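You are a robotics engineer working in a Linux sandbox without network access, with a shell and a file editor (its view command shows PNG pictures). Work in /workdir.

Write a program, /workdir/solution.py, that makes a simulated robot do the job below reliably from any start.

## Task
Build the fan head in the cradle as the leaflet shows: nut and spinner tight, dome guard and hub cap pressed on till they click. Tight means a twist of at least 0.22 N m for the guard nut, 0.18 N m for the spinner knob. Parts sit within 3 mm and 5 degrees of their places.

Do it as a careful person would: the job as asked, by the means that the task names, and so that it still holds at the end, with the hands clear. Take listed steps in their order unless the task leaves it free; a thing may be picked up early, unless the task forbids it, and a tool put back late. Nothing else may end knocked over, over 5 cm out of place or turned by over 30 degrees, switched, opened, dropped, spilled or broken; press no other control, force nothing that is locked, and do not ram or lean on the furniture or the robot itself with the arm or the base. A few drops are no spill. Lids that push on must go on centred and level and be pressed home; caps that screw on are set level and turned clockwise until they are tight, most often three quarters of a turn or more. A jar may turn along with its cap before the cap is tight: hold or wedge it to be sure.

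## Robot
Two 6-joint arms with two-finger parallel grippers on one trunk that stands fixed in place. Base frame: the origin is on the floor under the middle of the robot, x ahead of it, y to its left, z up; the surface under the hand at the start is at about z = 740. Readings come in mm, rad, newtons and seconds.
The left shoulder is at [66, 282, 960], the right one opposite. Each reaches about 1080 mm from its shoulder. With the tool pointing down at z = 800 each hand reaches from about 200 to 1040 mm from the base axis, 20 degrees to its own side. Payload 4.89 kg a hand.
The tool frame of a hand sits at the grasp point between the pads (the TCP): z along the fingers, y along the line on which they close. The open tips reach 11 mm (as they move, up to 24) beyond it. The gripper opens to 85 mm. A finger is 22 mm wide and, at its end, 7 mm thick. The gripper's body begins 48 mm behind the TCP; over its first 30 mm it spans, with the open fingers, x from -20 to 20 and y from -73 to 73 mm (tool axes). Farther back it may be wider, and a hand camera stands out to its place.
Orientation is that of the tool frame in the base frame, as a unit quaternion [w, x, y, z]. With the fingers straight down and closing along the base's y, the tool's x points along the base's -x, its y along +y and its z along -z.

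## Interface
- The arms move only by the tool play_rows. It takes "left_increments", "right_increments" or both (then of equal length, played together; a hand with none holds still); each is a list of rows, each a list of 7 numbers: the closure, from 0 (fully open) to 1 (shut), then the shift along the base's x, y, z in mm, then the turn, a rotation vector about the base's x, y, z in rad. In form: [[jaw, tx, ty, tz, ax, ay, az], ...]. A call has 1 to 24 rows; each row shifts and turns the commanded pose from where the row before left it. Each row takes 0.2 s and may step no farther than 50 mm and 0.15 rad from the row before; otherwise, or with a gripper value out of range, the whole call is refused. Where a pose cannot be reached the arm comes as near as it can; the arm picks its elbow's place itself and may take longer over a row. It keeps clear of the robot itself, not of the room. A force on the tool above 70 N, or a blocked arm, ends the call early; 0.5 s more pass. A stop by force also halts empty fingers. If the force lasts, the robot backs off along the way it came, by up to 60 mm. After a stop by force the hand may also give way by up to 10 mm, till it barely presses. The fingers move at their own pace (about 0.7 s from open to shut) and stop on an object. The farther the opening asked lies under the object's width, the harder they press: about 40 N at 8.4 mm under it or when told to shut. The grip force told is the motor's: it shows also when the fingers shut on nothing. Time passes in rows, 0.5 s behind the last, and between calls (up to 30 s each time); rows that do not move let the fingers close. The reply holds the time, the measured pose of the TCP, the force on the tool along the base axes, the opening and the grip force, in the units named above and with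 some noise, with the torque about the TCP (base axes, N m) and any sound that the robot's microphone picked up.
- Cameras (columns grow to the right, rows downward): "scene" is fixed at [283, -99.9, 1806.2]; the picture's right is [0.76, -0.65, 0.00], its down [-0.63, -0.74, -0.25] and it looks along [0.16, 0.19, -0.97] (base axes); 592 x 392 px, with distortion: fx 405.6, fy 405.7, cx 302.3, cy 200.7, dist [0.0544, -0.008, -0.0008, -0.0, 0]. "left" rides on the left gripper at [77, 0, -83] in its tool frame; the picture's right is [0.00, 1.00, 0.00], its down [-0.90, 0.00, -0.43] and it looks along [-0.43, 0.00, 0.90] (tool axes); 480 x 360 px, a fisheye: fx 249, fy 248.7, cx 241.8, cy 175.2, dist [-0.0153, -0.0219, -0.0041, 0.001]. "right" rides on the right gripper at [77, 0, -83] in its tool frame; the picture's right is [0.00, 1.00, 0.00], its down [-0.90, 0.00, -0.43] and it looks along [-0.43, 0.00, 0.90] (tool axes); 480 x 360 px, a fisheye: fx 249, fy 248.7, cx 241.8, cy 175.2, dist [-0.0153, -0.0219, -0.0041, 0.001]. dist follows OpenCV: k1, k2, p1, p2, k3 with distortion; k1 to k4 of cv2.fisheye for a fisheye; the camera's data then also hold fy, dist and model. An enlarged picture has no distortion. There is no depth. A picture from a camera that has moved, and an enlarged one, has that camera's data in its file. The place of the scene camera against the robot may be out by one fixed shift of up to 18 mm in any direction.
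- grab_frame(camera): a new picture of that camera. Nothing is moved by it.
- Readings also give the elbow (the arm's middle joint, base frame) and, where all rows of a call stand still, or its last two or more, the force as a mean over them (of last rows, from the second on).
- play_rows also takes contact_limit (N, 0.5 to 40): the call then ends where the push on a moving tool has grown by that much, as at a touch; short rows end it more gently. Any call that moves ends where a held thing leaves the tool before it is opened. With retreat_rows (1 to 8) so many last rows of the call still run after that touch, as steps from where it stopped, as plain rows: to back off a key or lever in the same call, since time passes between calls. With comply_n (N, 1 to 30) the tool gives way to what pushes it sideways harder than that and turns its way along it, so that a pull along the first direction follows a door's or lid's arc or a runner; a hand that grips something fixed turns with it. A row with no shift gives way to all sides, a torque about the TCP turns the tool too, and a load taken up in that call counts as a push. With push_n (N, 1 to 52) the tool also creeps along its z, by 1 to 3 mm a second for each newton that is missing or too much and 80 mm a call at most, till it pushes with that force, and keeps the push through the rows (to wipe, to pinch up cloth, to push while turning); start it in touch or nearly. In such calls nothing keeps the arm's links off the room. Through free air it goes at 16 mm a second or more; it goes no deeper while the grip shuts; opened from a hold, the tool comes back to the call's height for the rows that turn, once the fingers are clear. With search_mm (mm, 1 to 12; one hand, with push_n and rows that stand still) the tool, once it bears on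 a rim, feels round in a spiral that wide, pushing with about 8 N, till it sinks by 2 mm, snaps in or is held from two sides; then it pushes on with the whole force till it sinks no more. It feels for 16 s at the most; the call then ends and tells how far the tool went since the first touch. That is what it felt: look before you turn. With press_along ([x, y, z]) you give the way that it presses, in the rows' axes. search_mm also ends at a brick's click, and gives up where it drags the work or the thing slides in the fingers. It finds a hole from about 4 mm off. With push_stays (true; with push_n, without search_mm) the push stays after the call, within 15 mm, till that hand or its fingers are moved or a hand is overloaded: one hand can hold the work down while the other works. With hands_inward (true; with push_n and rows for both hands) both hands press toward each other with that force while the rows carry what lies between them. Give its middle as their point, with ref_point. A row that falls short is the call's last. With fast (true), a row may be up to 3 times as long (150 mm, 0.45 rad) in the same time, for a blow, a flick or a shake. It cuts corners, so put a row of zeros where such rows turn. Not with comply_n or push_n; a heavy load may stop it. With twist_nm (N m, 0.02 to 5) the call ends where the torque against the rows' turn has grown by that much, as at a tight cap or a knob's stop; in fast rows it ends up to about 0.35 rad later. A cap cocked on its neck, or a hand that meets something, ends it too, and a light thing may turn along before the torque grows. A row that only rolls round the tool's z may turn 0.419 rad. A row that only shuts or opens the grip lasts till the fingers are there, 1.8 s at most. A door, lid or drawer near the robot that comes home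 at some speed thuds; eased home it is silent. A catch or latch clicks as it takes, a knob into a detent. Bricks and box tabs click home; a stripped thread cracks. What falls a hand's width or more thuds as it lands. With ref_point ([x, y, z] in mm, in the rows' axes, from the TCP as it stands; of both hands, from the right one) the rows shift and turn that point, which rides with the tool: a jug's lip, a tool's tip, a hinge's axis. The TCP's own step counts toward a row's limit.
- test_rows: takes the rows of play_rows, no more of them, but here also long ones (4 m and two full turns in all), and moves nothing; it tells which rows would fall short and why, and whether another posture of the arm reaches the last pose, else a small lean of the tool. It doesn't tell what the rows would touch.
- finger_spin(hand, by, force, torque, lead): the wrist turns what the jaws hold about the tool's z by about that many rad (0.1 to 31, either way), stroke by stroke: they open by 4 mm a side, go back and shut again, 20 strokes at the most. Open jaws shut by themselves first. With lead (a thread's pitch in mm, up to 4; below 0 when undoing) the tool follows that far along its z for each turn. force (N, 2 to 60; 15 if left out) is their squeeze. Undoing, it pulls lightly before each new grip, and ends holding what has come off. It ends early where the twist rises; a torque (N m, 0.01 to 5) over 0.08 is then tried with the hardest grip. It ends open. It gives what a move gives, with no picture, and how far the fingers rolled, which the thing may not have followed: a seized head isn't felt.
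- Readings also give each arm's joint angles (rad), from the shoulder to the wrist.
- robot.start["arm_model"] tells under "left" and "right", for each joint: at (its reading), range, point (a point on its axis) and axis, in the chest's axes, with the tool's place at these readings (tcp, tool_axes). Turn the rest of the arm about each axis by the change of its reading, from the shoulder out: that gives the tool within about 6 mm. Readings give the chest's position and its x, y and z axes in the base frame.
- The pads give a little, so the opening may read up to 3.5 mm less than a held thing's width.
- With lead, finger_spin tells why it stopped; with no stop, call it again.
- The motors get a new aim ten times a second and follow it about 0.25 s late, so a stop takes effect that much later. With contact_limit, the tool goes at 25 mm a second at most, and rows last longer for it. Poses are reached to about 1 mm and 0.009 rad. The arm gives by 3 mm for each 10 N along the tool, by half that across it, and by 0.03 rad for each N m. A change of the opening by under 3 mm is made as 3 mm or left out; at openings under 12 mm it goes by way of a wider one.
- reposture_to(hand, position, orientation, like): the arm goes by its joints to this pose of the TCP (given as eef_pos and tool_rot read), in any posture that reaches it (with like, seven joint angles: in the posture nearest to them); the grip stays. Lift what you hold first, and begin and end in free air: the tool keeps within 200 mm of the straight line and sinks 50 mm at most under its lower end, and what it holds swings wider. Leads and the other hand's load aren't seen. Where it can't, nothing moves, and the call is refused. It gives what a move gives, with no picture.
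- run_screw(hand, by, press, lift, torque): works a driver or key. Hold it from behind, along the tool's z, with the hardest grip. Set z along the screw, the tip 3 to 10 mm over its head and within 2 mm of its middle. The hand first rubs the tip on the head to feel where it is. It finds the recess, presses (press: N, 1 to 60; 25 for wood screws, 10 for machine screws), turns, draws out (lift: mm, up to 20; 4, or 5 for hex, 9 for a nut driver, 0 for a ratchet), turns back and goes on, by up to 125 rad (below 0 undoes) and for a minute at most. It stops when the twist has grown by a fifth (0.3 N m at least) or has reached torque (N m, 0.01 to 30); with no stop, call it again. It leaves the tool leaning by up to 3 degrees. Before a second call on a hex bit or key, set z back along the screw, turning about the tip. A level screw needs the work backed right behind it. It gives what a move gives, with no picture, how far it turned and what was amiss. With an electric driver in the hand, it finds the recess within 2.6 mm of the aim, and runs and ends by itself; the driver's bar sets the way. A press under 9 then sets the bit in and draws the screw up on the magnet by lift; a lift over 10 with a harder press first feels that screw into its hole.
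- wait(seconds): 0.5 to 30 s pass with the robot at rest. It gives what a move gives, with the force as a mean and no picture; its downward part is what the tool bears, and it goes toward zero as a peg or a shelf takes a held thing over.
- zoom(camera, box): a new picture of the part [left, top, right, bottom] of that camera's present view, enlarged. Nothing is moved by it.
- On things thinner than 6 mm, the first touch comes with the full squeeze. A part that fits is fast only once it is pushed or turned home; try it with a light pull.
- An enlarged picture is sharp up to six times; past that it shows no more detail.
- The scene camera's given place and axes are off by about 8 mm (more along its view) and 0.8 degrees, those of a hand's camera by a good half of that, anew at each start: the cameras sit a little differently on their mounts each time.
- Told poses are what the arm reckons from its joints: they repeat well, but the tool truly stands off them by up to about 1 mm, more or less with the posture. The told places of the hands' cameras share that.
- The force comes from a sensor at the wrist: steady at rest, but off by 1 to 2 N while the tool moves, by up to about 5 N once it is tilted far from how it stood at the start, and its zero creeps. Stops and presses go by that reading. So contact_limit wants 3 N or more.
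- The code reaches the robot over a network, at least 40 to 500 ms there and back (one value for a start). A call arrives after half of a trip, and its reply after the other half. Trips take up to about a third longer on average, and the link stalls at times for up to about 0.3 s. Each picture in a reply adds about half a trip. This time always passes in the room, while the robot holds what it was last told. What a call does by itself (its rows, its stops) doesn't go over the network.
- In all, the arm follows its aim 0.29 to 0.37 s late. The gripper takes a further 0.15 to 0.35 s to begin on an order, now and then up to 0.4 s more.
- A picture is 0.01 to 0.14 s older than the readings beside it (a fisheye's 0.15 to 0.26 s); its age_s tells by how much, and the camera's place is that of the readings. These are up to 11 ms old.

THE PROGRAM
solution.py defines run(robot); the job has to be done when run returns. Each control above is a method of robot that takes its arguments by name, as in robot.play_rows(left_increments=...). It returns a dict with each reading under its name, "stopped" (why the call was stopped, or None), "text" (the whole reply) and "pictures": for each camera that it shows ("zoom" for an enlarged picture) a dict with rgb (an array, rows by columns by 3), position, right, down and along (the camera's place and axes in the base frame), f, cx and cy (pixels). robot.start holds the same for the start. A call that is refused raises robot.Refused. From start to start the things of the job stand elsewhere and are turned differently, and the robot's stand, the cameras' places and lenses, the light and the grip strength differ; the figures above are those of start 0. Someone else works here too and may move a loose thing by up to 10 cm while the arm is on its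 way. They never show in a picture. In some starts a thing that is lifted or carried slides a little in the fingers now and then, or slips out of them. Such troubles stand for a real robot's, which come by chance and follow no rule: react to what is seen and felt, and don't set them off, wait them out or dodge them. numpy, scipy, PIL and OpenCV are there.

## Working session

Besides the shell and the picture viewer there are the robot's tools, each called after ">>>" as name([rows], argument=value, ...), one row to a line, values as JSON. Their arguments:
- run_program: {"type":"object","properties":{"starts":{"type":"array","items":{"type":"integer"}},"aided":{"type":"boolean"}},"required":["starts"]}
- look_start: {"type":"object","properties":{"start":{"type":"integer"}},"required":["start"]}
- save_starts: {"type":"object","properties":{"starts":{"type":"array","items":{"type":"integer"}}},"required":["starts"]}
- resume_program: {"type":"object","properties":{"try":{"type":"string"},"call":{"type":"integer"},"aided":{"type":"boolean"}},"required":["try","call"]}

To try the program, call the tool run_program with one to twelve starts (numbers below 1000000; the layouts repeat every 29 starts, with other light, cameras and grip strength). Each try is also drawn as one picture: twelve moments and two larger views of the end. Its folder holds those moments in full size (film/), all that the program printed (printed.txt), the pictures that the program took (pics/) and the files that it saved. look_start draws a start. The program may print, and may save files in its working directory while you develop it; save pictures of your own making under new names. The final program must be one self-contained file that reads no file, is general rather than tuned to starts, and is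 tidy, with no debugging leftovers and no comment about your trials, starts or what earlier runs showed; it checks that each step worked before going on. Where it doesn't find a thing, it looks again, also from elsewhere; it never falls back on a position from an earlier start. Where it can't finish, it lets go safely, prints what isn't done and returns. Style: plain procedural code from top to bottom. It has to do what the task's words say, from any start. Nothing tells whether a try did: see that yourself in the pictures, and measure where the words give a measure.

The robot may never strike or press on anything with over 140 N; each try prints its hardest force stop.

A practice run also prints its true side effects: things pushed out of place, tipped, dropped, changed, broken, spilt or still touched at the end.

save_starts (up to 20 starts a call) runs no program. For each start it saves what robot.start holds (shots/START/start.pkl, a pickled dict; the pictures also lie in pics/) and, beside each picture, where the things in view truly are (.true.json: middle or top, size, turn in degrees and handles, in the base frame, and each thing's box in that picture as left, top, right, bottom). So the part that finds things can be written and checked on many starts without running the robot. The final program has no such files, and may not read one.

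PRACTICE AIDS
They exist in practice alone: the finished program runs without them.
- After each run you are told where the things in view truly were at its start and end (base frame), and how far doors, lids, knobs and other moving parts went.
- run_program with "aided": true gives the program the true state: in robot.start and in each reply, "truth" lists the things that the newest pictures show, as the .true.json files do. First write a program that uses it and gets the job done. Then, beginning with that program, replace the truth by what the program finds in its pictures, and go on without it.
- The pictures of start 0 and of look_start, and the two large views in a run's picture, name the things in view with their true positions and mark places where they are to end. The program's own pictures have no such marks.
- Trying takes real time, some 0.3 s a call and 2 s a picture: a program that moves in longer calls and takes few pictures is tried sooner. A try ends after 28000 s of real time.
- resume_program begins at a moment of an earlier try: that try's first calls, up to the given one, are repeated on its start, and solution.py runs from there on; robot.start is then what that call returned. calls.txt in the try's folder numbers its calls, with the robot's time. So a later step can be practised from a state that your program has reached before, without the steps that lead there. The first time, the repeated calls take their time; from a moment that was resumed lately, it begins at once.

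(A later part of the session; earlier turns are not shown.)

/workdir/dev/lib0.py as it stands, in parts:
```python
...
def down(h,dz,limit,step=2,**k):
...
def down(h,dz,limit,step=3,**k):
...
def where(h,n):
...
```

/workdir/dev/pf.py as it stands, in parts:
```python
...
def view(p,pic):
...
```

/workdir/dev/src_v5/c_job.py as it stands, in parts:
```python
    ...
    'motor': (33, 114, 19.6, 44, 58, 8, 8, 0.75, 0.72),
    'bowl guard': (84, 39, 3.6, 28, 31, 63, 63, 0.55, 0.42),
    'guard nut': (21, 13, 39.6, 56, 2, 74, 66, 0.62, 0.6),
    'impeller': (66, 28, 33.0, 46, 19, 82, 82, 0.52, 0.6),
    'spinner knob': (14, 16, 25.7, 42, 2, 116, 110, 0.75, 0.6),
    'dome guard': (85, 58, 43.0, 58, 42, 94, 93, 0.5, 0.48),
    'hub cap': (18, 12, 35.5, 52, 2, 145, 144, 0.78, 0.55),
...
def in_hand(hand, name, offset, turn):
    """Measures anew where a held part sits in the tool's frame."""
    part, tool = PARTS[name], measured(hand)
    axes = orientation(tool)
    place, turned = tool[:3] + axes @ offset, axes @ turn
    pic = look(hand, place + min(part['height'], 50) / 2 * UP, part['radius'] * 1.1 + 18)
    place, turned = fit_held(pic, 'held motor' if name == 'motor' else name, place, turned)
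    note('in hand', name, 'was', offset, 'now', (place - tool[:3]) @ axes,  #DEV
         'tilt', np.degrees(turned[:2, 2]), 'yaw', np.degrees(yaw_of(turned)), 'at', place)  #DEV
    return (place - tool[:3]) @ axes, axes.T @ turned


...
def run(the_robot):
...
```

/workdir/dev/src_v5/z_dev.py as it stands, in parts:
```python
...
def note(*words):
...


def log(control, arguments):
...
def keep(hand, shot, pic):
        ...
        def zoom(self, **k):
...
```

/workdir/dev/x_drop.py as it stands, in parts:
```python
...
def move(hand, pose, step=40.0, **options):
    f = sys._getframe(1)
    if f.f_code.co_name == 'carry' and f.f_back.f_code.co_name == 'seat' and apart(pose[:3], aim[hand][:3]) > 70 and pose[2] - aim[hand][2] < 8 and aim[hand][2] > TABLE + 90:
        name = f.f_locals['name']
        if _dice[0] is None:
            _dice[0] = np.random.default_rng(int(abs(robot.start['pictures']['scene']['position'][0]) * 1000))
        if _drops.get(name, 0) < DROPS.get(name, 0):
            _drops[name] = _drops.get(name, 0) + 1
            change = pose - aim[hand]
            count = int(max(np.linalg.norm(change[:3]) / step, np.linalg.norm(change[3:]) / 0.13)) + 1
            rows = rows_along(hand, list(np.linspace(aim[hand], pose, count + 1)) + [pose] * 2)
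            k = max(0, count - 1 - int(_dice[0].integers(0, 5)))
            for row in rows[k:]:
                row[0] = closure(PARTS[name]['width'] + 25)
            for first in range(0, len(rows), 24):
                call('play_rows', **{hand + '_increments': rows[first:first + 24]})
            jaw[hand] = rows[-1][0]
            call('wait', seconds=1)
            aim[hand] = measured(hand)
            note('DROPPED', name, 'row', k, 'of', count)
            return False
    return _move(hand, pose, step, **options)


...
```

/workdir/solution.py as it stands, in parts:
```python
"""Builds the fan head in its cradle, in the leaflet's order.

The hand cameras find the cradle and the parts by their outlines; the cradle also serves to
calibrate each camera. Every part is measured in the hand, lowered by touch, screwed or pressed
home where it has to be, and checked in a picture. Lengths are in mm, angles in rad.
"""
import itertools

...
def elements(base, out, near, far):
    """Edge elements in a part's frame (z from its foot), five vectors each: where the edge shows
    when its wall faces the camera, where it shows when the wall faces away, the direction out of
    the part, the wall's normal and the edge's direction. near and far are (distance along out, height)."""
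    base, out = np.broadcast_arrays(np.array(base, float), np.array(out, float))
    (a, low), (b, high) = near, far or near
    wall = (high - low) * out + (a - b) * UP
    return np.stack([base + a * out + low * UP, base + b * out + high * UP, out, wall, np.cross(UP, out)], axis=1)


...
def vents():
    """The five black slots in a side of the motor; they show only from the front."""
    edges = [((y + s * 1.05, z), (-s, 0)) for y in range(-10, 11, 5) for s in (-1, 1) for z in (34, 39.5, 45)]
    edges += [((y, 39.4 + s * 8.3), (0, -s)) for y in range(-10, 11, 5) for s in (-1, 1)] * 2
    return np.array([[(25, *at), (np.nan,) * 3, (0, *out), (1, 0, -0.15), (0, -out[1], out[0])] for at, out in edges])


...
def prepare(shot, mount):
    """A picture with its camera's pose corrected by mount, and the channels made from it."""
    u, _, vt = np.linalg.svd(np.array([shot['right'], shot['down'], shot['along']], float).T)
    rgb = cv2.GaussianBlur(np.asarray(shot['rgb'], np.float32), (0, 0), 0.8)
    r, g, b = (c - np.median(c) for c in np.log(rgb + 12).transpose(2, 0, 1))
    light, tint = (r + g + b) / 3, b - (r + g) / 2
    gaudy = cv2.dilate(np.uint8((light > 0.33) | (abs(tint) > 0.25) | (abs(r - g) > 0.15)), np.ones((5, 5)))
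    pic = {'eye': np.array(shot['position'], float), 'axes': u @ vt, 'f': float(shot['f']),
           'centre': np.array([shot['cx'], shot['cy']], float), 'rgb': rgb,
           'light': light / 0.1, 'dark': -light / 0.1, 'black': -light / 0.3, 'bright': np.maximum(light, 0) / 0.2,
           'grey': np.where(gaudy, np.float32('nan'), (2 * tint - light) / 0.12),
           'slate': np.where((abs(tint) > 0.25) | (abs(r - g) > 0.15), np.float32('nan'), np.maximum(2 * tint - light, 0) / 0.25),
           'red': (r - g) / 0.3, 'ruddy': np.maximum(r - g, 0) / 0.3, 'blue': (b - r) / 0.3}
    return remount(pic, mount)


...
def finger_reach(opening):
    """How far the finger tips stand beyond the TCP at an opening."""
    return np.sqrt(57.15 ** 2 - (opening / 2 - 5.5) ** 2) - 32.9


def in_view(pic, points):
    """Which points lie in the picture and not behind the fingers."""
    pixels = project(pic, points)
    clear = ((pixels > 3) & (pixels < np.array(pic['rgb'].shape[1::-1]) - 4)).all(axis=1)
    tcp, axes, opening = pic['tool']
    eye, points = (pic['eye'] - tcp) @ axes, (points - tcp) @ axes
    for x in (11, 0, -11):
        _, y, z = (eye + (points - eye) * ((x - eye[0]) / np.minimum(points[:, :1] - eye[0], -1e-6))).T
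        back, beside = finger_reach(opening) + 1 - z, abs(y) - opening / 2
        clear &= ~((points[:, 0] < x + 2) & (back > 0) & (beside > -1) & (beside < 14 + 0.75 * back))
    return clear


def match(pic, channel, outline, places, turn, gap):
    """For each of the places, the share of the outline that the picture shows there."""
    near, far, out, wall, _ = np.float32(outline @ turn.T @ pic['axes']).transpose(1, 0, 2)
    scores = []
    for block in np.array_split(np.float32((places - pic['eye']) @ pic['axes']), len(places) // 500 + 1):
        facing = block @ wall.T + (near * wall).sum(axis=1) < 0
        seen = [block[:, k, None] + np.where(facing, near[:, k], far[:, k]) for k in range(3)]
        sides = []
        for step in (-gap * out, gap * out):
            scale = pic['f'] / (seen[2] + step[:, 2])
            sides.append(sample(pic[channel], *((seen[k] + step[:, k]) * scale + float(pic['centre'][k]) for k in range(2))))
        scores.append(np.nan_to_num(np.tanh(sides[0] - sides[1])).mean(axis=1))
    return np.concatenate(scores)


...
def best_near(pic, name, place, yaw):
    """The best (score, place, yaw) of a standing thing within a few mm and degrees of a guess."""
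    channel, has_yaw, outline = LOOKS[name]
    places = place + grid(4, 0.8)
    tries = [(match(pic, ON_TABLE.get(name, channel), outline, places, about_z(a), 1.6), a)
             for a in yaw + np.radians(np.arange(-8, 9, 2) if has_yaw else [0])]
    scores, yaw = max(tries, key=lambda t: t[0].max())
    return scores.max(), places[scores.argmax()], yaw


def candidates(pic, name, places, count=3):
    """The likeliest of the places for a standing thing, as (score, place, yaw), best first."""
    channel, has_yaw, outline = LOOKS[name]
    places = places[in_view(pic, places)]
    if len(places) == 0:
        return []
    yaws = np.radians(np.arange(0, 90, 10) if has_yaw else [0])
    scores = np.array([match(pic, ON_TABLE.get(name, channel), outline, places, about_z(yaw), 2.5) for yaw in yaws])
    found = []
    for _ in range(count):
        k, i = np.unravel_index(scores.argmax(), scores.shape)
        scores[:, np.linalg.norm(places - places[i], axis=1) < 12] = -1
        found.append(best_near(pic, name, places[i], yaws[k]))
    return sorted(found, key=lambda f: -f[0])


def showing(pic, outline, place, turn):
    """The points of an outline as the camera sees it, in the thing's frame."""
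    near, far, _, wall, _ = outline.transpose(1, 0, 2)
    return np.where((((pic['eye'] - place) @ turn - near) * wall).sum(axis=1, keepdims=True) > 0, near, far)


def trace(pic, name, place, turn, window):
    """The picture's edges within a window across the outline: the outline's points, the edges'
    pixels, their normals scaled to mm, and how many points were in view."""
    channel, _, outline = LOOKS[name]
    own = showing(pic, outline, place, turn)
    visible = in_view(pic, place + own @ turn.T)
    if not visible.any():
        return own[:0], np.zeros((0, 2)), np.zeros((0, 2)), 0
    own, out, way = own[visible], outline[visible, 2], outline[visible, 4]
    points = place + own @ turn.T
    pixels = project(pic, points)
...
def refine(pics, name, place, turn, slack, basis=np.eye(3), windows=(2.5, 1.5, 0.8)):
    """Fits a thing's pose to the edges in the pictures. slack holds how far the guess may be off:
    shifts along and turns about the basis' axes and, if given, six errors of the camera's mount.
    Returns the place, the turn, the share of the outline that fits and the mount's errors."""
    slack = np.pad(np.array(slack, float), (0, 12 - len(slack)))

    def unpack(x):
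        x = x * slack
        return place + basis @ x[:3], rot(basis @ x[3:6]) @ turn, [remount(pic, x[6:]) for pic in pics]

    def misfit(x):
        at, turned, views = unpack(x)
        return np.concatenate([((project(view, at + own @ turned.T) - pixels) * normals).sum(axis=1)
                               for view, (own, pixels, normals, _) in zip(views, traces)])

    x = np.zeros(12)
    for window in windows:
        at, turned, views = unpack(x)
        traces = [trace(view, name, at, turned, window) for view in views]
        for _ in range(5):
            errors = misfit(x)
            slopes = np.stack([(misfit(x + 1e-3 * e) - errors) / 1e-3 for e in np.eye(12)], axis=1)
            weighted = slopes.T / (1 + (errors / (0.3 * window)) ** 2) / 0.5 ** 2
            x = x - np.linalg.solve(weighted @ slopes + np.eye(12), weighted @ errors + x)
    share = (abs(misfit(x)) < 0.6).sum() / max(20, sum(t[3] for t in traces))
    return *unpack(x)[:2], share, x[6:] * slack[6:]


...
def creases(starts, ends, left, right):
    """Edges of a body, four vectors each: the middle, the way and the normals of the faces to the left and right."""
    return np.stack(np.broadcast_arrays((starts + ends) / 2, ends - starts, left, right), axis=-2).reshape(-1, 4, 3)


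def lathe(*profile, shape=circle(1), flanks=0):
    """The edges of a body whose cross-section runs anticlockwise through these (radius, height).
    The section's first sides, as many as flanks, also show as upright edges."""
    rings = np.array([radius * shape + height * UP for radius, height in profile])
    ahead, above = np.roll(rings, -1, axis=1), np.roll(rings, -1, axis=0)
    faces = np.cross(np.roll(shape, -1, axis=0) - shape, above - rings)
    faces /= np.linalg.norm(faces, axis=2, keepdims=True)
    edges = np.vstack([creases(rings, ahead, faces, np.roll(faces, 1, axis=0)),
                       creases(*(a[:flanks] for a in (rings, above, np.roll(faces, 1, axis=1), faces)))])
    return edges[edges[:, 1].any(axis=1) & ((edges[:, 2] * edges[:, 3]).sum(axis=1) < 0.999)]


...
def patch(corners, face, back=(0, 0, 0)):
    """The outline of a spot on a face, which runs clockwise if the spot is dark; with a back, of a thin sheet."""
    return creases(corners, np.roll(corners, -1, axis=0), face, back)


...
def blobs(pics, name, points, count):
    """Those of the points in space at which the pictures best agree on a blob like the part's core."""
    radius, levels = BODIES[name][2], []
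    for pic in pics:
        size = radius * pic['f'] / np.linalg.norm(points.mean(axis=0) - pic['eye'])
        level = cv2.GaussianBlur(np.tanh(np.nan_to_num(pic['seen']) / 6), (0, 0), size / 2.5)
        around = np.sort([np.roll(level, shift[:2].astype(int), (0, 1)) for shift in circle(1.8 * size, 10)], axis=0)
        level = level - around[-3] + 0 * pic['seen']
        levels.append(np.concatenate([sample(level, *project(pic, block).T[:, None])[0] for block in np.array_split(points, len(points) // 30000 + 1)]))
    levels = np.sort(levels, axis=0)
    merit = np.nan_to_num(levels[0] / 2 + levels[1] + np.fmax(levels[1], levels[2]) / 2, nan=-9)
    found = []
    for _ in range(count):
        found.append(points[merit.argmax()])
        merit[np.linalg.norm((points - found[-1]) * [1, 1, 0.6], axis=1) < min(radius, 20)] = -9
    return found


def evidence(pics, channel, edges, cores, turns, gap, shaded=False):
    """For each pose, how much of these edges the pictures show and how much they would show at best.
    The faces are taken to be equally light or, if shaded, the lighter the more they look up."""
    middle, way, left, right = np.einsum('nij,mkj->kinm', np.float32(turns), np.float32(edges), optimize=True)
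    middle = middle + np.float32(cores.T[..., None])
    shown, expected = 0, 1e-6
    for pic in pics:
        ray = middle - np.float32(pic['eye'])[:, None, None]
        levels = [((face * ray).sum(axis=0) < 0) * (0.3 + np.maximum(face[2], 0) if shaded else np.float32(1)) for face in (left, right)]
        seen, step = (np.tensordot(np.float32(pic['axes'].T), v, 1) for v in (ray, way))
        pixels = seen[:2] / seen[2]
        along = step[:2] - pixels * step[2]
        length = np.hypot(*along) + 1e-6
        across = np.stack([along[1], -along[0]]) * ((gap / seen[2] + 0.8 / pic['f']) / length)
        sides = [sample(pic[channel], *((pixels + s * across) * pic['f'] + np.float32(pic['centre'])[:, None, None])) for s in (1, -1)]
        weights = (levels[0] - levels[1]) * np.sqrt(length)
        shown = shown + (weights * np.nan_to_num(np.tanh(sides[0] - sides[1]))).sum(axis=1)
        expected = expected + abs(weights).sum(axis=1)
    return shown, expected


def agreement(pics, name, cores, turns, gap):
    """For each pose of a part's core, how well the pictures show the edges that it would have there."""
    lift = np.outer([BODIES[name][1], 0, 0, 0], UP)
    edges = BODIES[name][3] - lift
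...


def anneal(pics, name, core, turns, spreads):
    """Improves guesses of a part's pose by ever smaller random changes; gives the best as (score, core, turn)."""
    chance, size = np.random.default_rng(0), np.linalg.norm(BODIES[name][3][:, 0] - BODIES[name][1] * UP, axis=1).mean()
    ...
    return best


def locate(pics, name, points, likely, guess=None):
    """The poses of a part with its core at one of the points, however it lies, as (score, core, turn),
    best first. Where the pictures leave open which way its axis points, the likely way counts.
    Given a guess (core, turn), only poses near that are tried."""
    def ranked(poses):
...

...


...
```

```bash
cd /workdir && cat > src/a_vision.py <<'E'
"""Builds the fan head in its cradle, in the leaflet's order.

The hand cameras find the cradle and the parts by their outlines; the cradle also serves to
calibrate each camera. Every part is measured in the hand, lowered by touch, screwed or pressed
home where it has to be, and checked in a picture. A part that has been moved or has fallen is
looked for, stood up and taken anew. Lengths are in mm, angles in rad.
"""
import itertools

import cv2
import numpy as np
from scipy.spatial.transform import Rotation

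TABLE = 740.0
UP = np.array([0.0, 0.0, 1.0])
NAN = np.float32('nan')


# ---------------------------------------------------------------- outlines of the standing parts

def rot(vector):
    return Rotation.from_rotvec(vector).as_matrix()


def about_z(angle):
    return rot([0, 0, angle])


def elements(base, out, near, far):
    """Edge elements in a part's frame (z from its foot), five vectors each: where the edge shows
    when its wall faces the camera, where it shows when the wall faces away, the direction out of
    the part, the wall's normal and the edge's direction. near and far are (distance along out, height)."""
    base, out = np.broadcast_arrays(np.array(base, float), np.array(out, float))
    (a, low), (b, high) = near, far or near
    wall = (high - low) * out + (a - b) * UP
    return np.stack([base + a * out + low * UP, base + b * out + high * UP, out, wall, np.cross(UP, out)], axis=1)


def ring(count, near, far=None, hole=False):
    """The elements of a round wall."""
    angle = (np.arange(count) + 0.5) * 2 * np.pi / count
    out = np.stack([np.cos(angle), np.sin(angle), 0 * angle], axis=1)
    if hole:
        return elements([0, 0, 0], -out, (-near[0], near[1]), far and (-far[0], far[1]))
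    return elements([0, 0, 0], out, near, far)


def side(count, half, near, far=None, hole=False):
    """The elements of a straight wall that runs along y."""
    base = np.outer(np.linspace(-half, half, count), [0, 1, 0])
    if hole:
        return elements(base, [-1, 0, 0], (-near[0], near[1]), far and (-far[0], far[1]))
    return elements(base, [1, 0, 0], near, far)


def fourfold(*pieces):
    return np.vstack([piece @ about_z(k * np.pi / 2).T for k in range(4) for piece in pieces])


def blade():
    """The rim of one of the impeller's pitched blades."""
    angle = np.radians(np.arange(-135, 136, 15))[:, None]
    radii = [24.6, 25.1, 25.5, 24.7, 24.8, 26.1, 26.7, 26.3, 25, 24.3]
    radius = np.interp(abs(angle), np.radians(np.arange(0, 136, 15)), radii)
    out = np.hstack([np.cos(angle), np.sin(angle), 0 * angle])
    pitch = (7.1 * np.sin(angle) - 1.85 * np.sin(2 * angle)) * UP
    return elements([41, 0, 9.7] + radius * out + pitch, out, (0, -1), (0, 1))


def vents():
    """The five black slots in a side of the motor; they show only from the front."""
    edges = [((y + s * 1.05, z), (-s, 0)) for y in range(-10, 11, 5) for s in (-1, 1) for z in (34, 39.5, 45)]
    edges += [((y, 39.4 + s * 8.3), (0, -s)) for y in range(-10, 11, 5) for s in (-1, 1)] * 2
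    return np.array([[(25, *at), (np.nan,) * 3, (0, *out), (1, 0, -0.15), (0, -out[1], out[0])] for at, out in edges])


# Per thing: the picture channel in which it stands out, whether its yaw shows, and its outline.
LOOKS = {
    'cradle': ('black', True, fourfold(
        side(10, 16, (33.9, 8), (33.9, 32)), side(10, 16, (25.6, 8), (25.6, 28), hole=True))),
    'motor': ('light', True, fourfold(side(12, 17, (24.85, 53)))),
    'held motor': ('light', True, fourfold(vents(), side(8, 16, (24.85, 53)), side(8, 16, (25, 1.2), (24.85, 53)))),
    'bowl guard': ('light', False, np.vstack([
        ring(40, (27.05, 2.5)), ring(24, (10.2, 2.5), hole=True),
        ring(24, (59.5, 3.4)), ring(24, (56.3, 3.4), hole=True),
        ring(30, (83.6, 29), (80, 38.3)), ring(30, (76.7, 38.3), hole=True)])),
    'guard nut': ('dark', False, np.vstack([
        ring(60, (20.4, 0), (20, 11.5)), ring(20, (10.3, 0), (10.3, 12.2), hole=True)])),
    'impeller': ('blue', True, fourfold(blade())),
    'spinner knob': ('red', False, ring(48, (13.05, 0), (13.05, 12))),
    'dome guard': ('light', False, np.vstack([
        ring(40, (21.8, 50)), ring(30, (51.4, 39.3)), ring(30, (48.1, 39.3), hole=True),
        ring(30, (83.8, 11.1)), ring(30, (80.1, 11.1), hole=True)])),
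    'hub cap': ('blue', False, ring(60, (18, 0), (18, 10.3))),
}
ON_TABLE = {'motor': 'bright', 'guard nut': 'grey'}  # the channels that tell these from shadows on the table


# ---------------------------------------------------------------- finding outlines in pictures

def prepare(shot, mount):
    """A picture with its camera's pose corrected by mount, and the channels made from it.
    A channel is high on the things that it is named for, and blank where it can tell nothing."""
    u, _, vt = np.linalg.svd(np.array([shot['right'], shot['down'], shot['along']], float).T)
    rgb = cv2.GaussianBlur(np.asarray(shot['rgb'], np.float32), (0, 0), 0.8)
    r, g, b = (c - np.median(c) for c in np.log(rgb + 12).transpose(2, 0, 1))
    light, tint = (r + g + b) / 3, b - (r + g) / 2
    coloured = (abs(tint) > 0.25) | (abs(r - g) > 0.15)
    gaudy = cv2.dilate(np.uint8(coloured | (light > 0.33)), np.ones((5, 5)))
    pic = {'eye': np.array(shot['position'], float), 'axes': u @ vt, 'f': float(shot['f']),
           'centre': np.array([shot['cx'], shot['cy']], float), 'rgb': rgb,
           'light': light / 0.1, 'dark': -light / 0.1, 'black': -light / 0.3, 'bright': np.maximum(light, 0) / 0.2,
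           'grey': np.where(gaudy, NAN, (2 * tint - light) / 0.12),
           'slate': np.where(coloured, NAN, np.maximum(2 * tint - light, 0) / 0.25),
           'red': (r - g) / 0.3, 'ruddy': np.maximum(r - g, 0) / 0.3, 'blue': (b - r) / 0.3}
    return remount(pic, mount)


def remount(pic, change):
    """The picture with its camera shifted and turned in its own axes."""
    return dict(pic, eye=pic['eye'] + pic['axes'] @ change[:3], axes=pic['axes'] @ rot(change[3:]))


def project(pic, points):
    seen = (points - pic['eye']) @ pic['axes']
    return seen[..., :2] / seen[..., 2:] * pic['f'] + pic['centre']


def sample(image, columns, rows):
    return cv2.remap(image, np.float32(columns), np.float32(rows), cv2.INTER_LINEAR, borderValue=(np.nan,) * 3)


def finger_reach(opening):
    """How far the finger tips stand beyond the TCP at an opening."""
    return np.sqrt(57.15 ** 2 - (opening / 2 - 5.5) ** 2) - 32.9


def in_view(pic, points):
    """Which points lie in the picture and not behind the fingers."""
    pixels = project(pic, points)
    clear = ((pixels > 3) & (pixels < np.array(pic['rgb'].shape[1::-1]) - 4)).all(axis=1)
    tcp, axes, opening = pic['tool']
    eye, points = (pic['eye'] - tcp) @ axes, (points - tcp) @ axes
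    for x in (11, 0, -11):
        _, y, z = (eye + (points - eye) * ((x - eye[0]) / np.minimum(points[:, :1] - eye[0], -1e-6))).T
        back, beside = finger_reach(opening) + 1 - z, abs(y) - opening / 2
        clear &= ~((points[:, 0] < x + 2) & (back > 0) & (beside > -1) & (beside < 14 + 0.75 * back))
    return clear


def match(pic, channel, outline, places, turn, gap):
    """For each of the places, the share of the outline that the picture shows there."""
    near, far, out, wall, _ = np.float32(outline @ turn.T @ pic['axes']).transpose(1, 0, 2)
    scores = []
    for block in np.array_split(np.float32((places - pic['eye']) @ pic['axes']), len(places) // 500 + 1):
        facing = block @ wall.T + (near * wall).sum(axis=1) < 0
        seen = [block[:, k, None] + np.where(facing, near[:, k], far[:, k]) for k in range(3)]
        sides = []
        for step in (-gap * out, gap * out):
            scale = pic['f'] / (seen[2] + step[:, 2])
            pixels = [(seen[k] + step[:, k]) * scale + float(pic['centre'][k]) for k in range(2)]
            sides.append(sample(pic[channel], *pixels))
        scores.append(np.nan_to_num(np.tanh(sides[0] - sides[1])).mean(axis=1))
    return np.concatenate(scores)


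def grid(reach, step, axes=((1, 0, 0), (0, 1, 0))):
    ticks = np.arange(-reach, reach + step / 2, step)
    return np.stack(np.meshgrid(ticks, ticks), axis=-1).reshape(-1, 2) @ np.array(axes, float)


def best_near(pic, name, place, yaw):
    """The best (score, place, yaw) of a standing thing within a few mm and degrees of a guess."""
    channel, has_yaw, outline = LOOKS[name]
    places = place + grid(4, 0.8)
    tries = [(match(pic, ON_TABLE.get(name, channel), outline, places, about_z(a), 1.6), a)
             for a in yaw + np.radians(np.arange(-8, 9, 2) if has_yaw else [0])]
    scores, yaw = max(tries, key=lambda t: t[0].max())
    return scores.max(), places[scores.argmax()], yaw


def candidates(pic, name, places, count=3):
    """The likeliest of the places for a standing thing, as (score, place, yaw), best first."""
    channel, has_yaw, outline = LOOKS[name]
    places = places[in_view(pic, places)]
    if len(places) == 0:
        return []
    yaws = np.radians(np.arange(0, 90, 10) if has_yaw else [0])
    scores = np.array([match(pic, ON_TABLE.get(name, channel), outline, places, about_z(yaw), 2.5) for yaw in yaws])
    found = []
    for _ in range(count):
        k, i = np.unravel_index(scores.argmax(), scores.shape)
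        scores[:, np.linalg.norm(places - places[i], axis=1) < 12] = -1
        found.append(best_near(pic, name, places[i], yaws[k]))
    return sorted(found, key=lambda f: -f[0])


def showing(pic, outline, place, turn):
    """The points of an outline as the camera sees it, in the thing's frame."""
    near, far, _, wall, _ = outline.transpose(1, 0, 2)
    return np.where((((pic['eye'] - place) @ turn - near) * wall).sum(axis=1, keepdims=True) > 0, near, far)


def trace(pic, name, place, turn, window):
    """The picture's edges within a window across the outline: the outline's points, the edges'
    pixels, their normals scaled to mm, and how many points were in view."""
    channel, _, outline = LOOKS[name]
    own = showing(pic, outline, place, turn)
    visible = in_view(pic, place + own @ turn.T)
    if not visible.any():
        return own[:0], np.zeros((0, 2)), np.zeros((0, 2)), 0
    own, out, way = own[visible], outline[visible, 2], outline[visible, 4]

    # Colours along a short line across the outline at each of its points.
    points = place + own @ turn.T
    pixels = project(pic, points)
    along = project(pic, points + 0.1 * way @ turn.T) - pixels
    along /= np.linalg.norm(along, axis=1, keepdims=True)
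    across = along[:, ::-1] * [1, -1]
    across *= np.sign(((project(pic, points + 0.1 * out @ turn.T) - pixels) * across).sum(axis=1, keepdims=True))
    scale = pic['f'] / np.linalg.norm(place - pic['eye'])
    half = int(max(5, 2 * window * scale))
    ticks = np.arange(-half - 2, half + 3) / 2
    lines = [(pixels + k * along)[:, None] + across[:, None] * ticks[:, None] for k in (-1.5, 0, 1.5)]
    colour, level = (sum(sample(pic[c], at[..., 0], at[..., 1]) for at in lines) / 3 for c in ('rgb', channel))

    # On each line the steepest step near its middle, to a fraction of a pixel.
    slope = np.nan_to_num(np.linalg.norm(colour[:, 2:] - colour[:, :-2], axis=2))
    left, middle, right = slope[:, :-2], slope[:, 1:-1], slope[:, 2:]
    peak = (middle >= left) & (middle > right) & (middle > 1.5) & (level[:, 4:] < level[:, :-4])
    merit = peak * np.sqrt(middle) * np.exp(-0.5 * (ticks[2:-2] / (0.35 * half)) ** 2)
    best = np.arange(len(own)), merit.argmax(axis=1)
    bend = np.minimum(left[best] - 2 * middle[best] + right[best], -1e-6)
    offset = ticks[2:-2][best[1]] + 0.25 * (left[best] - right[best]) / bend
    good = peak[best]
    return own[good], (pixels + across * offset[:, None])[good], across[good] / scale, len(own)


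def changed(pics, place, turn, basis, change):
    """The pictures, place and turn after a shift along and a turn about the basis' axes and a change of the mount."""
    return [remount(pic, change[6:]) for pic in pics], place + basis @ change[:3], rot(basis @ change[3:6]) @ turn


def misfit(traces, pics, place, turn):
    """How far the traced edges lie off the outline of a thing at that pose."""
    return np.concatenate([((project(pic, place + own @ turn.T) - pixels) * normals).sum(axis=1)
                           for pic, (own, pixels, normals, _) in zip(pics, traces)])


def refine(pics, name, place, turn, slack, basis=np.eye(3)):
    """Fits a thing's pose to the edges in the pictures. slack holds how far the guess may be off:
    shifts along and turns about the basis' axes and, if given, six errors of the camera's mount.
    Gives the place, the turn, the share of the outline that fits and the mount's errors."""
    slack = np.pad(np.array(slack, float), (0, 12 - len(slack)))
    guess, x = (pics, place, turn, basis), np.zeros(12)
    for window in (2.5, 1.5, 0.8):
        pics, place, turn = changed(*guess, x * slack)
        traces = [trace(pic, name, place, turn, window) for pic in pics]
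        for _ in range(5):
            errors = misfit(traces, *changed(*guess, x * slack))
            nudged = [misfit(traces, *changed(*guess, (x + 1e-3 * e) * slack)) for e in np.eye(12)]
            slopes = np.stack([(other - errors) / 1e-3 for other in nudged], axis=1)
            weighted = slopes.T / (1 + (errors / (0.3 * window)) ** 2) / 0.5 ** 2
            x = x - np.linalg.solve(weighted @ slopes + np.eye(12), weighted @ errors + x)
    pics, place, turn = changed(*guess, x * slack)
    share = (abs(misfit(traces, pics, place, turn)) < 0.6).sum() / max(20, sum(t[3] for t in traces))
    return place, turn, share, x[6:] * slack[6:]
E
cat > src/a_tumble.py <<'E'


# ---------------------------------------------------------------- finding a part that lies anyhow

def circle(radius, count=24):
    angle = np.arange(count) * 2 * np.pi / count
    return radius * np.stack([np.cos(angle), np.sin(angle), 0 * angle], axis=1)


def creases(starts, ends, left, right):
    """Edges of a body, four vectors each: the middle, the way and the normals of the faces to the left and right."""
    return np.stack(np.broadcast_arrays((starts + ends) / 2, ends - starts, left, right), axis=-2).reshape(-1, 4, 3)


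def lathe(*profile, shape=circle(1), flanks=0):
    """The edges of a body whose cross-section runs anticlockwise through these (radius, height).
    The section's first sides, as many as flanks, also show as upright edges."""
    rings = np.array([radius * shape + height * UP for radius, height in profile])
    ahead, above = np.roll(rings, -1, axis=1), np.roll(rings, -1, axis=0)
    faces = np.cross(np.roll(shape, -1, axis=0) - shape, above - rings)
    faces /= np.linalg.norm(faces, axis=2, keepdims=True)
    edges = np.vstack([creases(rings, ahead, faces, np.roll(faces, 1, axis=0)),
                       creases(*(a[:flanks] for a in (rings, above, np.roll(faces, 1, axis=1), faces)))])
    return edges[edges[:, 1].any(axis=1) & ((edges[:, 2] * edges[:, 3]).sum(axis=1) < 0.999)]


def wire(inner, outer, low, high):
    return lathe((outer, low), (outer, high), (inner, high), (inner, low))


def patch(corners, face, back=(0, 0, 0)):
    """The outline of a spot on a face, which runs clockwise if the spot is dark; with a back, of a thin sheet."""
    return creases(corners, np.roll(corners, -1, axis=0), face, back)


def motor_body():
    square = fourfold(np.array([[1, y, 0] for y in np.linspace(-0.86, 0.86, 5)]))
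    return lathe(*((25, z) for z in np.linspace(0, 54, 5)), (0, 54), (0, 0), shape=square, flanks=4)


def slot(y):
    """The long edges of one of the motor's vents."""
    return patch(np.array([[25, y - 1, 31], [25, y - 1, 48], [25, y + 1, 48], [25, y + 1, 31]]), (1, 0, 0))[::2]


# Per part: the picture channel in which it stands out however it lies; the height and radius of its
# core, which shows as a blob from every side; the least score of a match; and its edges.
BODIES = {name: dict(zip(('channel', 'core', 'blob', 'score', 'edges'), values)) for name, values in {
    'motor': ('light', 28, 25, 0.5, motor_body()),
    'bowl guard': ('light', 1.5, 22, 0.4, np.vstack([
        wire(10.2, 27, 0, 2.5), wire(56.5, 59.3, 0.5, 3.2), lathe((83.6, 29), (80, 38.3), (76.7, 38.3), (76.7, 29))])),
    'guard nut': ('slate', 6.2, 17, 0.38, lathe((20.1, 0), (20.1, 6), (20.1, 12.4), (10.3, 12.4), (10.3, 0), flanks=2)),
    'impeller': ('blue', 12, 40, 0.5, fourfold(
        patch(blade()[:, :2].mean(axis=1), (0, -0.27, 0.96), (0, 0.27, -0.96))[:-1])),
    'spinner knob': ('ruddy', 8, 12, 0.5, lathe((13, 0), (13, 6), (13, 12), (10.2, 16), (0, 16), (0, 0), flanks=3)),
    'dome guard': ('light', 50, 18, 0.45, np.vstack([
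        wire(0, 21.8, 46, 51), wire(48.3, 51.2, 36.3, 39.1), wire(80.1, 83.8, 0, 11.1)])),
    'hub cap': ('blue', 6, 15, 0.55, lathe((18, 0), (18, 5), (18, 10.3), (16.5, 12), (0, 12), (0, 0), flanks=2)),
}.items()}
# The dark marks that tell a part's faces apart: their channel, the coarsest look that shows them,
# their weight and their edges.
MARKS = {'motor': ('seen', 1.1, 0.5, fourfold(*map(slot, range(-10, 11, 5)))),
         'spinner knob': ('shade', 4, 1, patch(circle(3.9, 12), -UP)),
         'hub cap': ('shade', 4, 1, patch(circle(7.2, 12), -UP))}
FLIP = np.diag([1.0, -1.0, -1.0])
# The turns about its core that leave a part looking much the same.
TWINS = {'motor': [FLIP, *rot(circle(np.pi / 2, 4))], 'spinner knob': [FLIP], 'hub cap': [FLIP], 'dome guard': [FLIP]}
SMALL = ('guard nut', 'spinner knob', 'hub cap')


def unhidden(pic, name, behind_wires):
    """The picture with the part's channel as 'seen', where the fingers are blanked and, if need be,
    the guards' wires painted over, and with the lightness of what has the part's colour as 'shade'."""
    rows, columns = np.mgrid[:pic['rgb'].shape[0], :pic['rgb'].shape[1]]
    rays = np.dstack([(np.dstack([columns, rows]) - pic['centre']) / pic['f'], np.ones(rows.shape)]).reshape(-1, 3)
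    clear = in_view(pic, pic['eye'] + 400 * rays @ pic['axes'].T).reshape(rows.shape)
    seen = level = pic[BODIES[name]['channel']]
    if behind_wires:
        brush = cv2.getStructuringElement(cv2.MORPH_ELLIPSE, (7, 7))
        seen = np.where(np.isnan(level), NAN, cv2.morphologyEx(np.nan_to_num(level), cv2.MORPH_CLOSE, brush))
    return dict(pic, seen=np.where(clear, seen, NAN), shade=np.where(level > 1, pic['light'] / 2, NAN))


def blobs(pics, name, points, count):
    """Those of the points in space at which the pictures best agree on a blob like the part's core."""
    radius, levels = BODIES[name]['blob'], []
    for pic in pics:
        size = radius * pic['f'] / np.linalg.norm(points.mean(axis=0) - pic['eye'])
        level = cv2.GaussianBlur(np.tanh(np.nan_to_num(pic['seen']) / 6), (0, 0), size / 2.5)
        around = np.sort([np.roll(level, shift[:2].astype(int), (0, 1)) for shift in circle(1.8 * size, 10)], axis=0)
        level = np.where(np.isnan(pic['seen']), NAN, level - around[-3])
        blocks = np.array_split(points, len(points) // 30000 + 1)
        levels.append(np.concatenate([sample(level, *project(pic, block).T[:, None])[0] for block in blocks]))
    levels = np.sort(levels, axis=0)
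    merit = np.nan_to_num(levels[0] / 2 + levels[1] + np.fmax(levels[1], levels[2]) / 2, nan=-9)
    found = []
    for _ in range(count):
        found.append(points[merit.argmax()])
        merit[np.linalg.norm((points - found[-1]) * [1, 1, 0.6], axis=1) < min(radius, 20)] = -9
    return found


def evidence(pics, channel, edges, cores, turns, gap, shaded=False):
    """For each pose, how much of these edges the pictures show and how much they would show at best.
    The faces are taken to be equally light or, if shaded, the lighter the more they look up."""
    middle, way, *faces = np.einsum('nij,mkj->kinm', np.float32(turns), np.float32(edges), optimize=True)
    middle = middle + np.float32(cores.T[..., None])
    shades = [0.3 + np.maximum(face[2], 0) if shaded else np.float32(1) for face in faces]
    shown, expected = 0, 1e-6
    for pic in pics:
        ray = middle - np.float32(pic['eye'])[:, None, None]
        left, right = (((face * ray).sum(axis=0) < 0) * shade for face, shade in zip(faces, shades))
        seen, step = (np.tensordot(np.float32(pic['axes'].T), v, 1) for v in (ray, way))
        pixels, centre = seen[:2] / seen[2], np.float32(pic['centre'])[:, None, None]
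        along = step[:2] - pixels * step[2]
        length = np.hypot(*along) + 1e-6
        across = np.stack([along[1], -along[0]]) * ((gap / seen[2] + 0.8 / pic['f']) / length)
        sides = [sample(pic[channel], *((pixels + s * across) * pic['f'] + centre)) for s in (1, -1)]
        weights = (left - right) * np.sqrt(length)
        shown = shown + (weights * np.nan_to_num(np.tanh(sides[0] - sides[1]))).sum(axis=1)
        expected = expected + abs(weights).sum(axis=1)
    return shown, expected


def agreement(pics, name, cores, turns, gap):
    """For each pose of a part's core, how well the pictures show the edges that it would have there."""
    lift = np.outer([BODIES[name]['core'], 0, 0, 0], UP)
    edges = BODIES[name]['edges'] - lift
    shown, expected = evidence(pics, 'seen', edges, cores, turns, gap, name == 'motor')
    if name in MARKS and gap < MARKS[name][1]:
        channel, _, weight, marks = MARKS[name]
        dark, due = evidence(pics, channel, marks - lift, cores, turns, gap)
        shown = shown + (dark - 0.5 * due) * weight
    sunk = TABLE - gap - cores[:, 2] - (turns[:, 2] @ edges[:, 0].T).min(axis=1)
    return shown / expected - 0.03 * np.maximum(sunk, 0)


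def anneal(pics, name, core, turns, spreads):
    """Improves guesses of a part's pose by ever smaller random changes; gives the best as (score, core, turn)."""
    size = np.linalg.norm(BODIES[name]['edges'][:, 0] - BODIES[name]['core'] * UP, axis=1).mean()
    chance, cores = np.random.default_rng(0), np.tile(core, (len(turns), 1))
    for spread in spreads:
        scores = agreement(pics, name, cores, turns, 0.3 + 0.35 * spread)
        order = np.argsort(-scores)
        best = scores[order[0]], cores[order[0]], turns[order[0]]
        parents = np.resize(order[:15], 300)
        noise = chance.normal(size=(2, len(parents), 3)) * spread * np.linspace(0, 1, len(parents))[:, None]
        cores, turns = cores[parents] + noise[0] * [1, 1, 1.5], rot(noise[1] * 1.5 / size) @ turns[parents]
    return best


def ranked(name, poses, points, likely):
    """Those of the poses in which a part can rest, the best first; the motor can't stand on its shaft."""
    poses = [(score, core, turn) for score, core, turn in poses
             if np.linalg.norm(points - core, axis=1).min() < 7 and (name != 'motor' or turn[2, 2] > -0.7)]
    bias = 0.04 if name in ('spinner knob', 'hub cap') else 0
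    return sorted(poses, key=lambda pose: -pose[0] - bias * (pose[2][:, 2] @ likely))


def locate(pics, name, points, likely, guess=None):
    """The poses of a part with its core at one of the points, however it lies, as (score, core, turn),
    best first. Where the pictures leave open which way its axis points, the likely way counts.
    Given a guess (core, turn), only poses near that are tried."""
    pics = [unhidden(pic, name, name in SMALL and not guess) for pic in pics]
    turns = np.vstack([Rotation.random(1497, 0).as_matrix(), rot(np.outer([0, 0.5, 1], UP))])
    if name not in TWINS:
        turns[turns[:, :, 2] @ (likely if name == 'guard nut' else UP) < 0, :, 1:] *= -1
    if guess:
        seeds = [(guess[0], few) for few in np.split(turns, 6) + [guess[1][None]]]
    elif name == 'motor':
        seeds = [(core - 24 * UP, few) for core in blobs(pics, name, points, 12) for few in np.split(turns, 5)]
    else:
        seeds = [(core, turns) for core in blobs(pics, name, points, 30)]
    coarse, fine = (8, 7, 6, 5, 4, 3, 2), (5, 4, 3, 3, 2, 2, 1.5, 1, 1, 0.7, 0.7)
    found = ranked(name, [anneal(pics, name, core, few, coarse) for core, few in seeds], points, likely)[:8]
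    found += [(score, core, turn @ twin) for score, core, turn in found[:4] for twin in TWINS.get(name, [])]
    found = ranked(name, [anneal(pics, name, core, turn[None], fine) for _, core, turn in found], points, likely)
    return [pose for k, pose in enumerate(found) if all(np.linalg.norm(pose[1] - other[1]) > 20 for other in found[:k])]
E
cat > src/b_robot.py <<'E'


# ---------------------------------------------------------------- moving and looking

DOWN = np.diag([-1.0, 1.0, -1.0])
CAMERA = np.array([77.0, 0.0, -83.0])  # a hand's camera in its tool's frame
CAMERA_AXES = np.array([[0, 1, 0], [-0.903, 0, -0.429], [-0.429, 0, 0.903]]).T
PARK = {'left': (400, 480, 1090), 'right': (400, -480, 1090)}

# The state of the run. A pose is (x, y, z, lean about x, lean about y, yaw) of a tool pointing down.
robot = None
reading = {}  # the robot's newest reply
sounds = []  # what was heard since the present part was picked up
aim, jaw = {}, {}  # per hand: the commanded pose and closure
hold = {}  # per hand: the figures of its present grip
mount, axis = {}, {}  # per hand: the errors of its camera's mount, and the fan head's axis on the table
places = {}  # per thing that is neither held nor built in: the middle of its foot, and its turn
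stood = []  # the discs of table that the things covered at first, as (place, radius)
done = []  # the parts that are built in


def orientation(pose):
    return rot([pose[3], pose[4], 0]) @ about_z(pose[5]) @ DOWN


def pose_of(position, axes, near_yaw):
    lean = np.cross(axes[:, 2], UP)
    lean *= 1 / np.sinc(np.arccos(np.clip(-axes[2, 2], -1, 1)) / np.pi)
    level = rot(-lean) @ axes @ DOWN
    yaw = np.arctan2(level[1, 0], level[0, 0])
    return np.array([*position, *lean[:2], near_yaw + (yaw - near_yaw + np.pi) % (2 * np.pi) - np.pi])


def upright(x, y, z, yaw=0.0):
    return np.array([x, y, z, 0, 0, yaw], float)


def at_height(pose, z):
    return np.array([*pose[:2], z, *pose[3:]])


def backed(pose, distance):
    """A pose drawn back along the fingers."""
    return np.array([*(pose[:3] - distance * orientation(pose)[:, 2]), *pose[3:]])


def measured(hand):
    """The tool's pose as read; the joints tell which way round its yaw is wound."""
    w, x, y, z = reading[hand + '_tool_rot']
    joints = reading[hand + '_joint angles']
    wound = (joints[-1] - joints[0]) * (1 if hand == 'left' else -1)
    return pose_of(reading[hand + '_eef_pos'], Rotation.from_quat([x, y, z, w]).as_matrix(), wound)


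def width(hand):
    return reading[hand + '_grip_width']


def call(control, **arguments):
    reply = getattr(robot, control)(**arguments)
    reading.clear()
    reading.update(reply)
    sounds.append(reading.get('heard') or '')
    log(control, arguments)  #DEV


def closure(opening):
    return float(np.clip(1 - opening / 85, 0, 1))


def rows_along(hand, poses):
    return [[jaw[hand], *map(float, b[:3] - a[:3]),
             *map(float, Rotation.from_matrix(orientation(b) @ orientation(a).T).as_rotvec())]
            for a, b in zip(poses, poses[1:])]


def move(hand, pose, step=40.0, **options):
    """Takes the tool to a pose in a straight line; tells whether it got there."""
    change = pose - aim[hand]
    count = int(max(np.linalg.norm(change[:3]) / step, np.linalg.norm(change[3:]) / 0.13)) + 1
    rows = rows_along(hand, list(np.linspace(aim[hand], pose, count + 1)) + [pose] * (0 if options else 2))
    for first in range(0, len(rows), 24):
        call('play_rows', **{hand + '_increments': rows[first:first + 24]}, **options)
        if reading['stopped'] or 'out of reach' in reading['text']:
            break
    error = measured(hand) - pose
    arrived = not reading['stopped'] and np.linalg.norm(error[:3]) < 3 and np.linalg.norm(error[3:]) < 0.03
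    aim[hand] = pose + (0.3 if arrived else 1) * error
    return arrived


def rise(hand, z):
    """Goes straight up, also past the stop that comes when the fingers leave a thing."""
    pose = at_height(aim[hand], z)
    for _ in range(2):
        if aim[hand][2] < z - 3:
            move(hand, pose)


def withdraw(hand):
    """Draws the open hand back along its fingers, also past the stop that comes when they leave a thing."""
    pose = backed(aim[hand], 100)
    if not move(hand, pose, 15):
        move(hand, pose, 15)


def lower(hand, pose, step=2.5):
    """Goes down slowly; stops at a light touch and then tells False."""
    return move(hand, pose, step, contact_limit=4)


def grip(hand, opening):
    jaw[hand] = closure(opening)
    call('play_rows', **{hand + '_increments': [[jaw[hand], 0, 0, 0, 0, 0, 0]]})


def push(hand, force, **options):
    """Presses along the fingers with a force."""
    call('play_rows', **{hand + '_increments': [[jaw[hand], 0, 0, 0, 0, 0, 0]] * 8}, push_n=force, **options)
    aim[hand] = measured(hand)


def reachable(hand, *poses):
    reply = robot.test_rows(**{hand + '_increments': rows_along(hand, [aim[hand], *poses])})
    'short' in reply['text'] and note('test', reply['text'][:200])  #DEV
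    return 'in reach' in reply['text'] and 'short' not in reply['text']


def park(hand):
    if np.linalg.norm(aim[hand][:3] - PARK[hand]) > 10:
        rise(hand, PARK[hand][2])
        if not (move(hand, upright(*PARK[hand])) or move(hand, upright(*PARK[hand]))):
            raise RuntimeError(f'the {hand} arm could not be taken out of the way')


def travel(hand, pose):
    """Takes the empty hand to a pose, over everything on the table, with the other arm out of the way."""
    park('right' if hand == 'left' else 'left')
    height = max(pose[2], TABLE + 200 + 70 * max(np.hypot(*pose[3:5]), np.hypot(*aim[hand][3:5])))
    rise(hand, height)
    move(hand, at_height(pose, np.clip(aim[hand][2], height, height + 100)))
    return move(hand, pose)


def look(hand, point=None, radius=0):
    """An enlarged picture of what lies within a radius of a point, or of all in front of the fingers."""
    lens = robot.start['pictures'][hand]
    rows, columns = lens['rgb'].shape[:2]
    pose = measured(hand)
    centre, half = np.array([lens['cx'], 120.0]), 120.0
    if point is not None:
        ray = ((point - pose[:3]) @ orientation(pose) - CAMERA) @ CAMERA_AXES
        across = np.hypot(*ray[:2]) + 1e-9
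        centre = [lens['cx'], lens['cy']] + ray[:2] / across * np.arctan2(across, ray[2]) * lens['f']
        half = np.clip(np.arctan(radius / np.linalg.norm(ray)) * lens['f'], 45, 130)
    centre = np.clip(centre, half, [columns - half, rows - half])
    box = [int(v) for v in (*(centre - half), *(centre + half))]
    shot = robot.zoom(camera=hand, box=box)['pictures']['zoom']
    pic = dict(prepare(shot, mount[hand]), tool=(pose[:3], orientation(pose), width(hand)))
    keep(hand, shot, pic)  #DEV
    return pic


def views(hand, poses, point=None, radius=0):
    """A picture from each of the poses, which are kept clear of the robot's trunk."""
    pics = []
    for pose in poses:
        pose[0] = max(pose[0], 330)
        if pics:
            move(hand, pose)
        else:
            travel(hand, pose)
        pics.append(look(hand, point, radius))
    return pics
E
```

```text
(no output)
```

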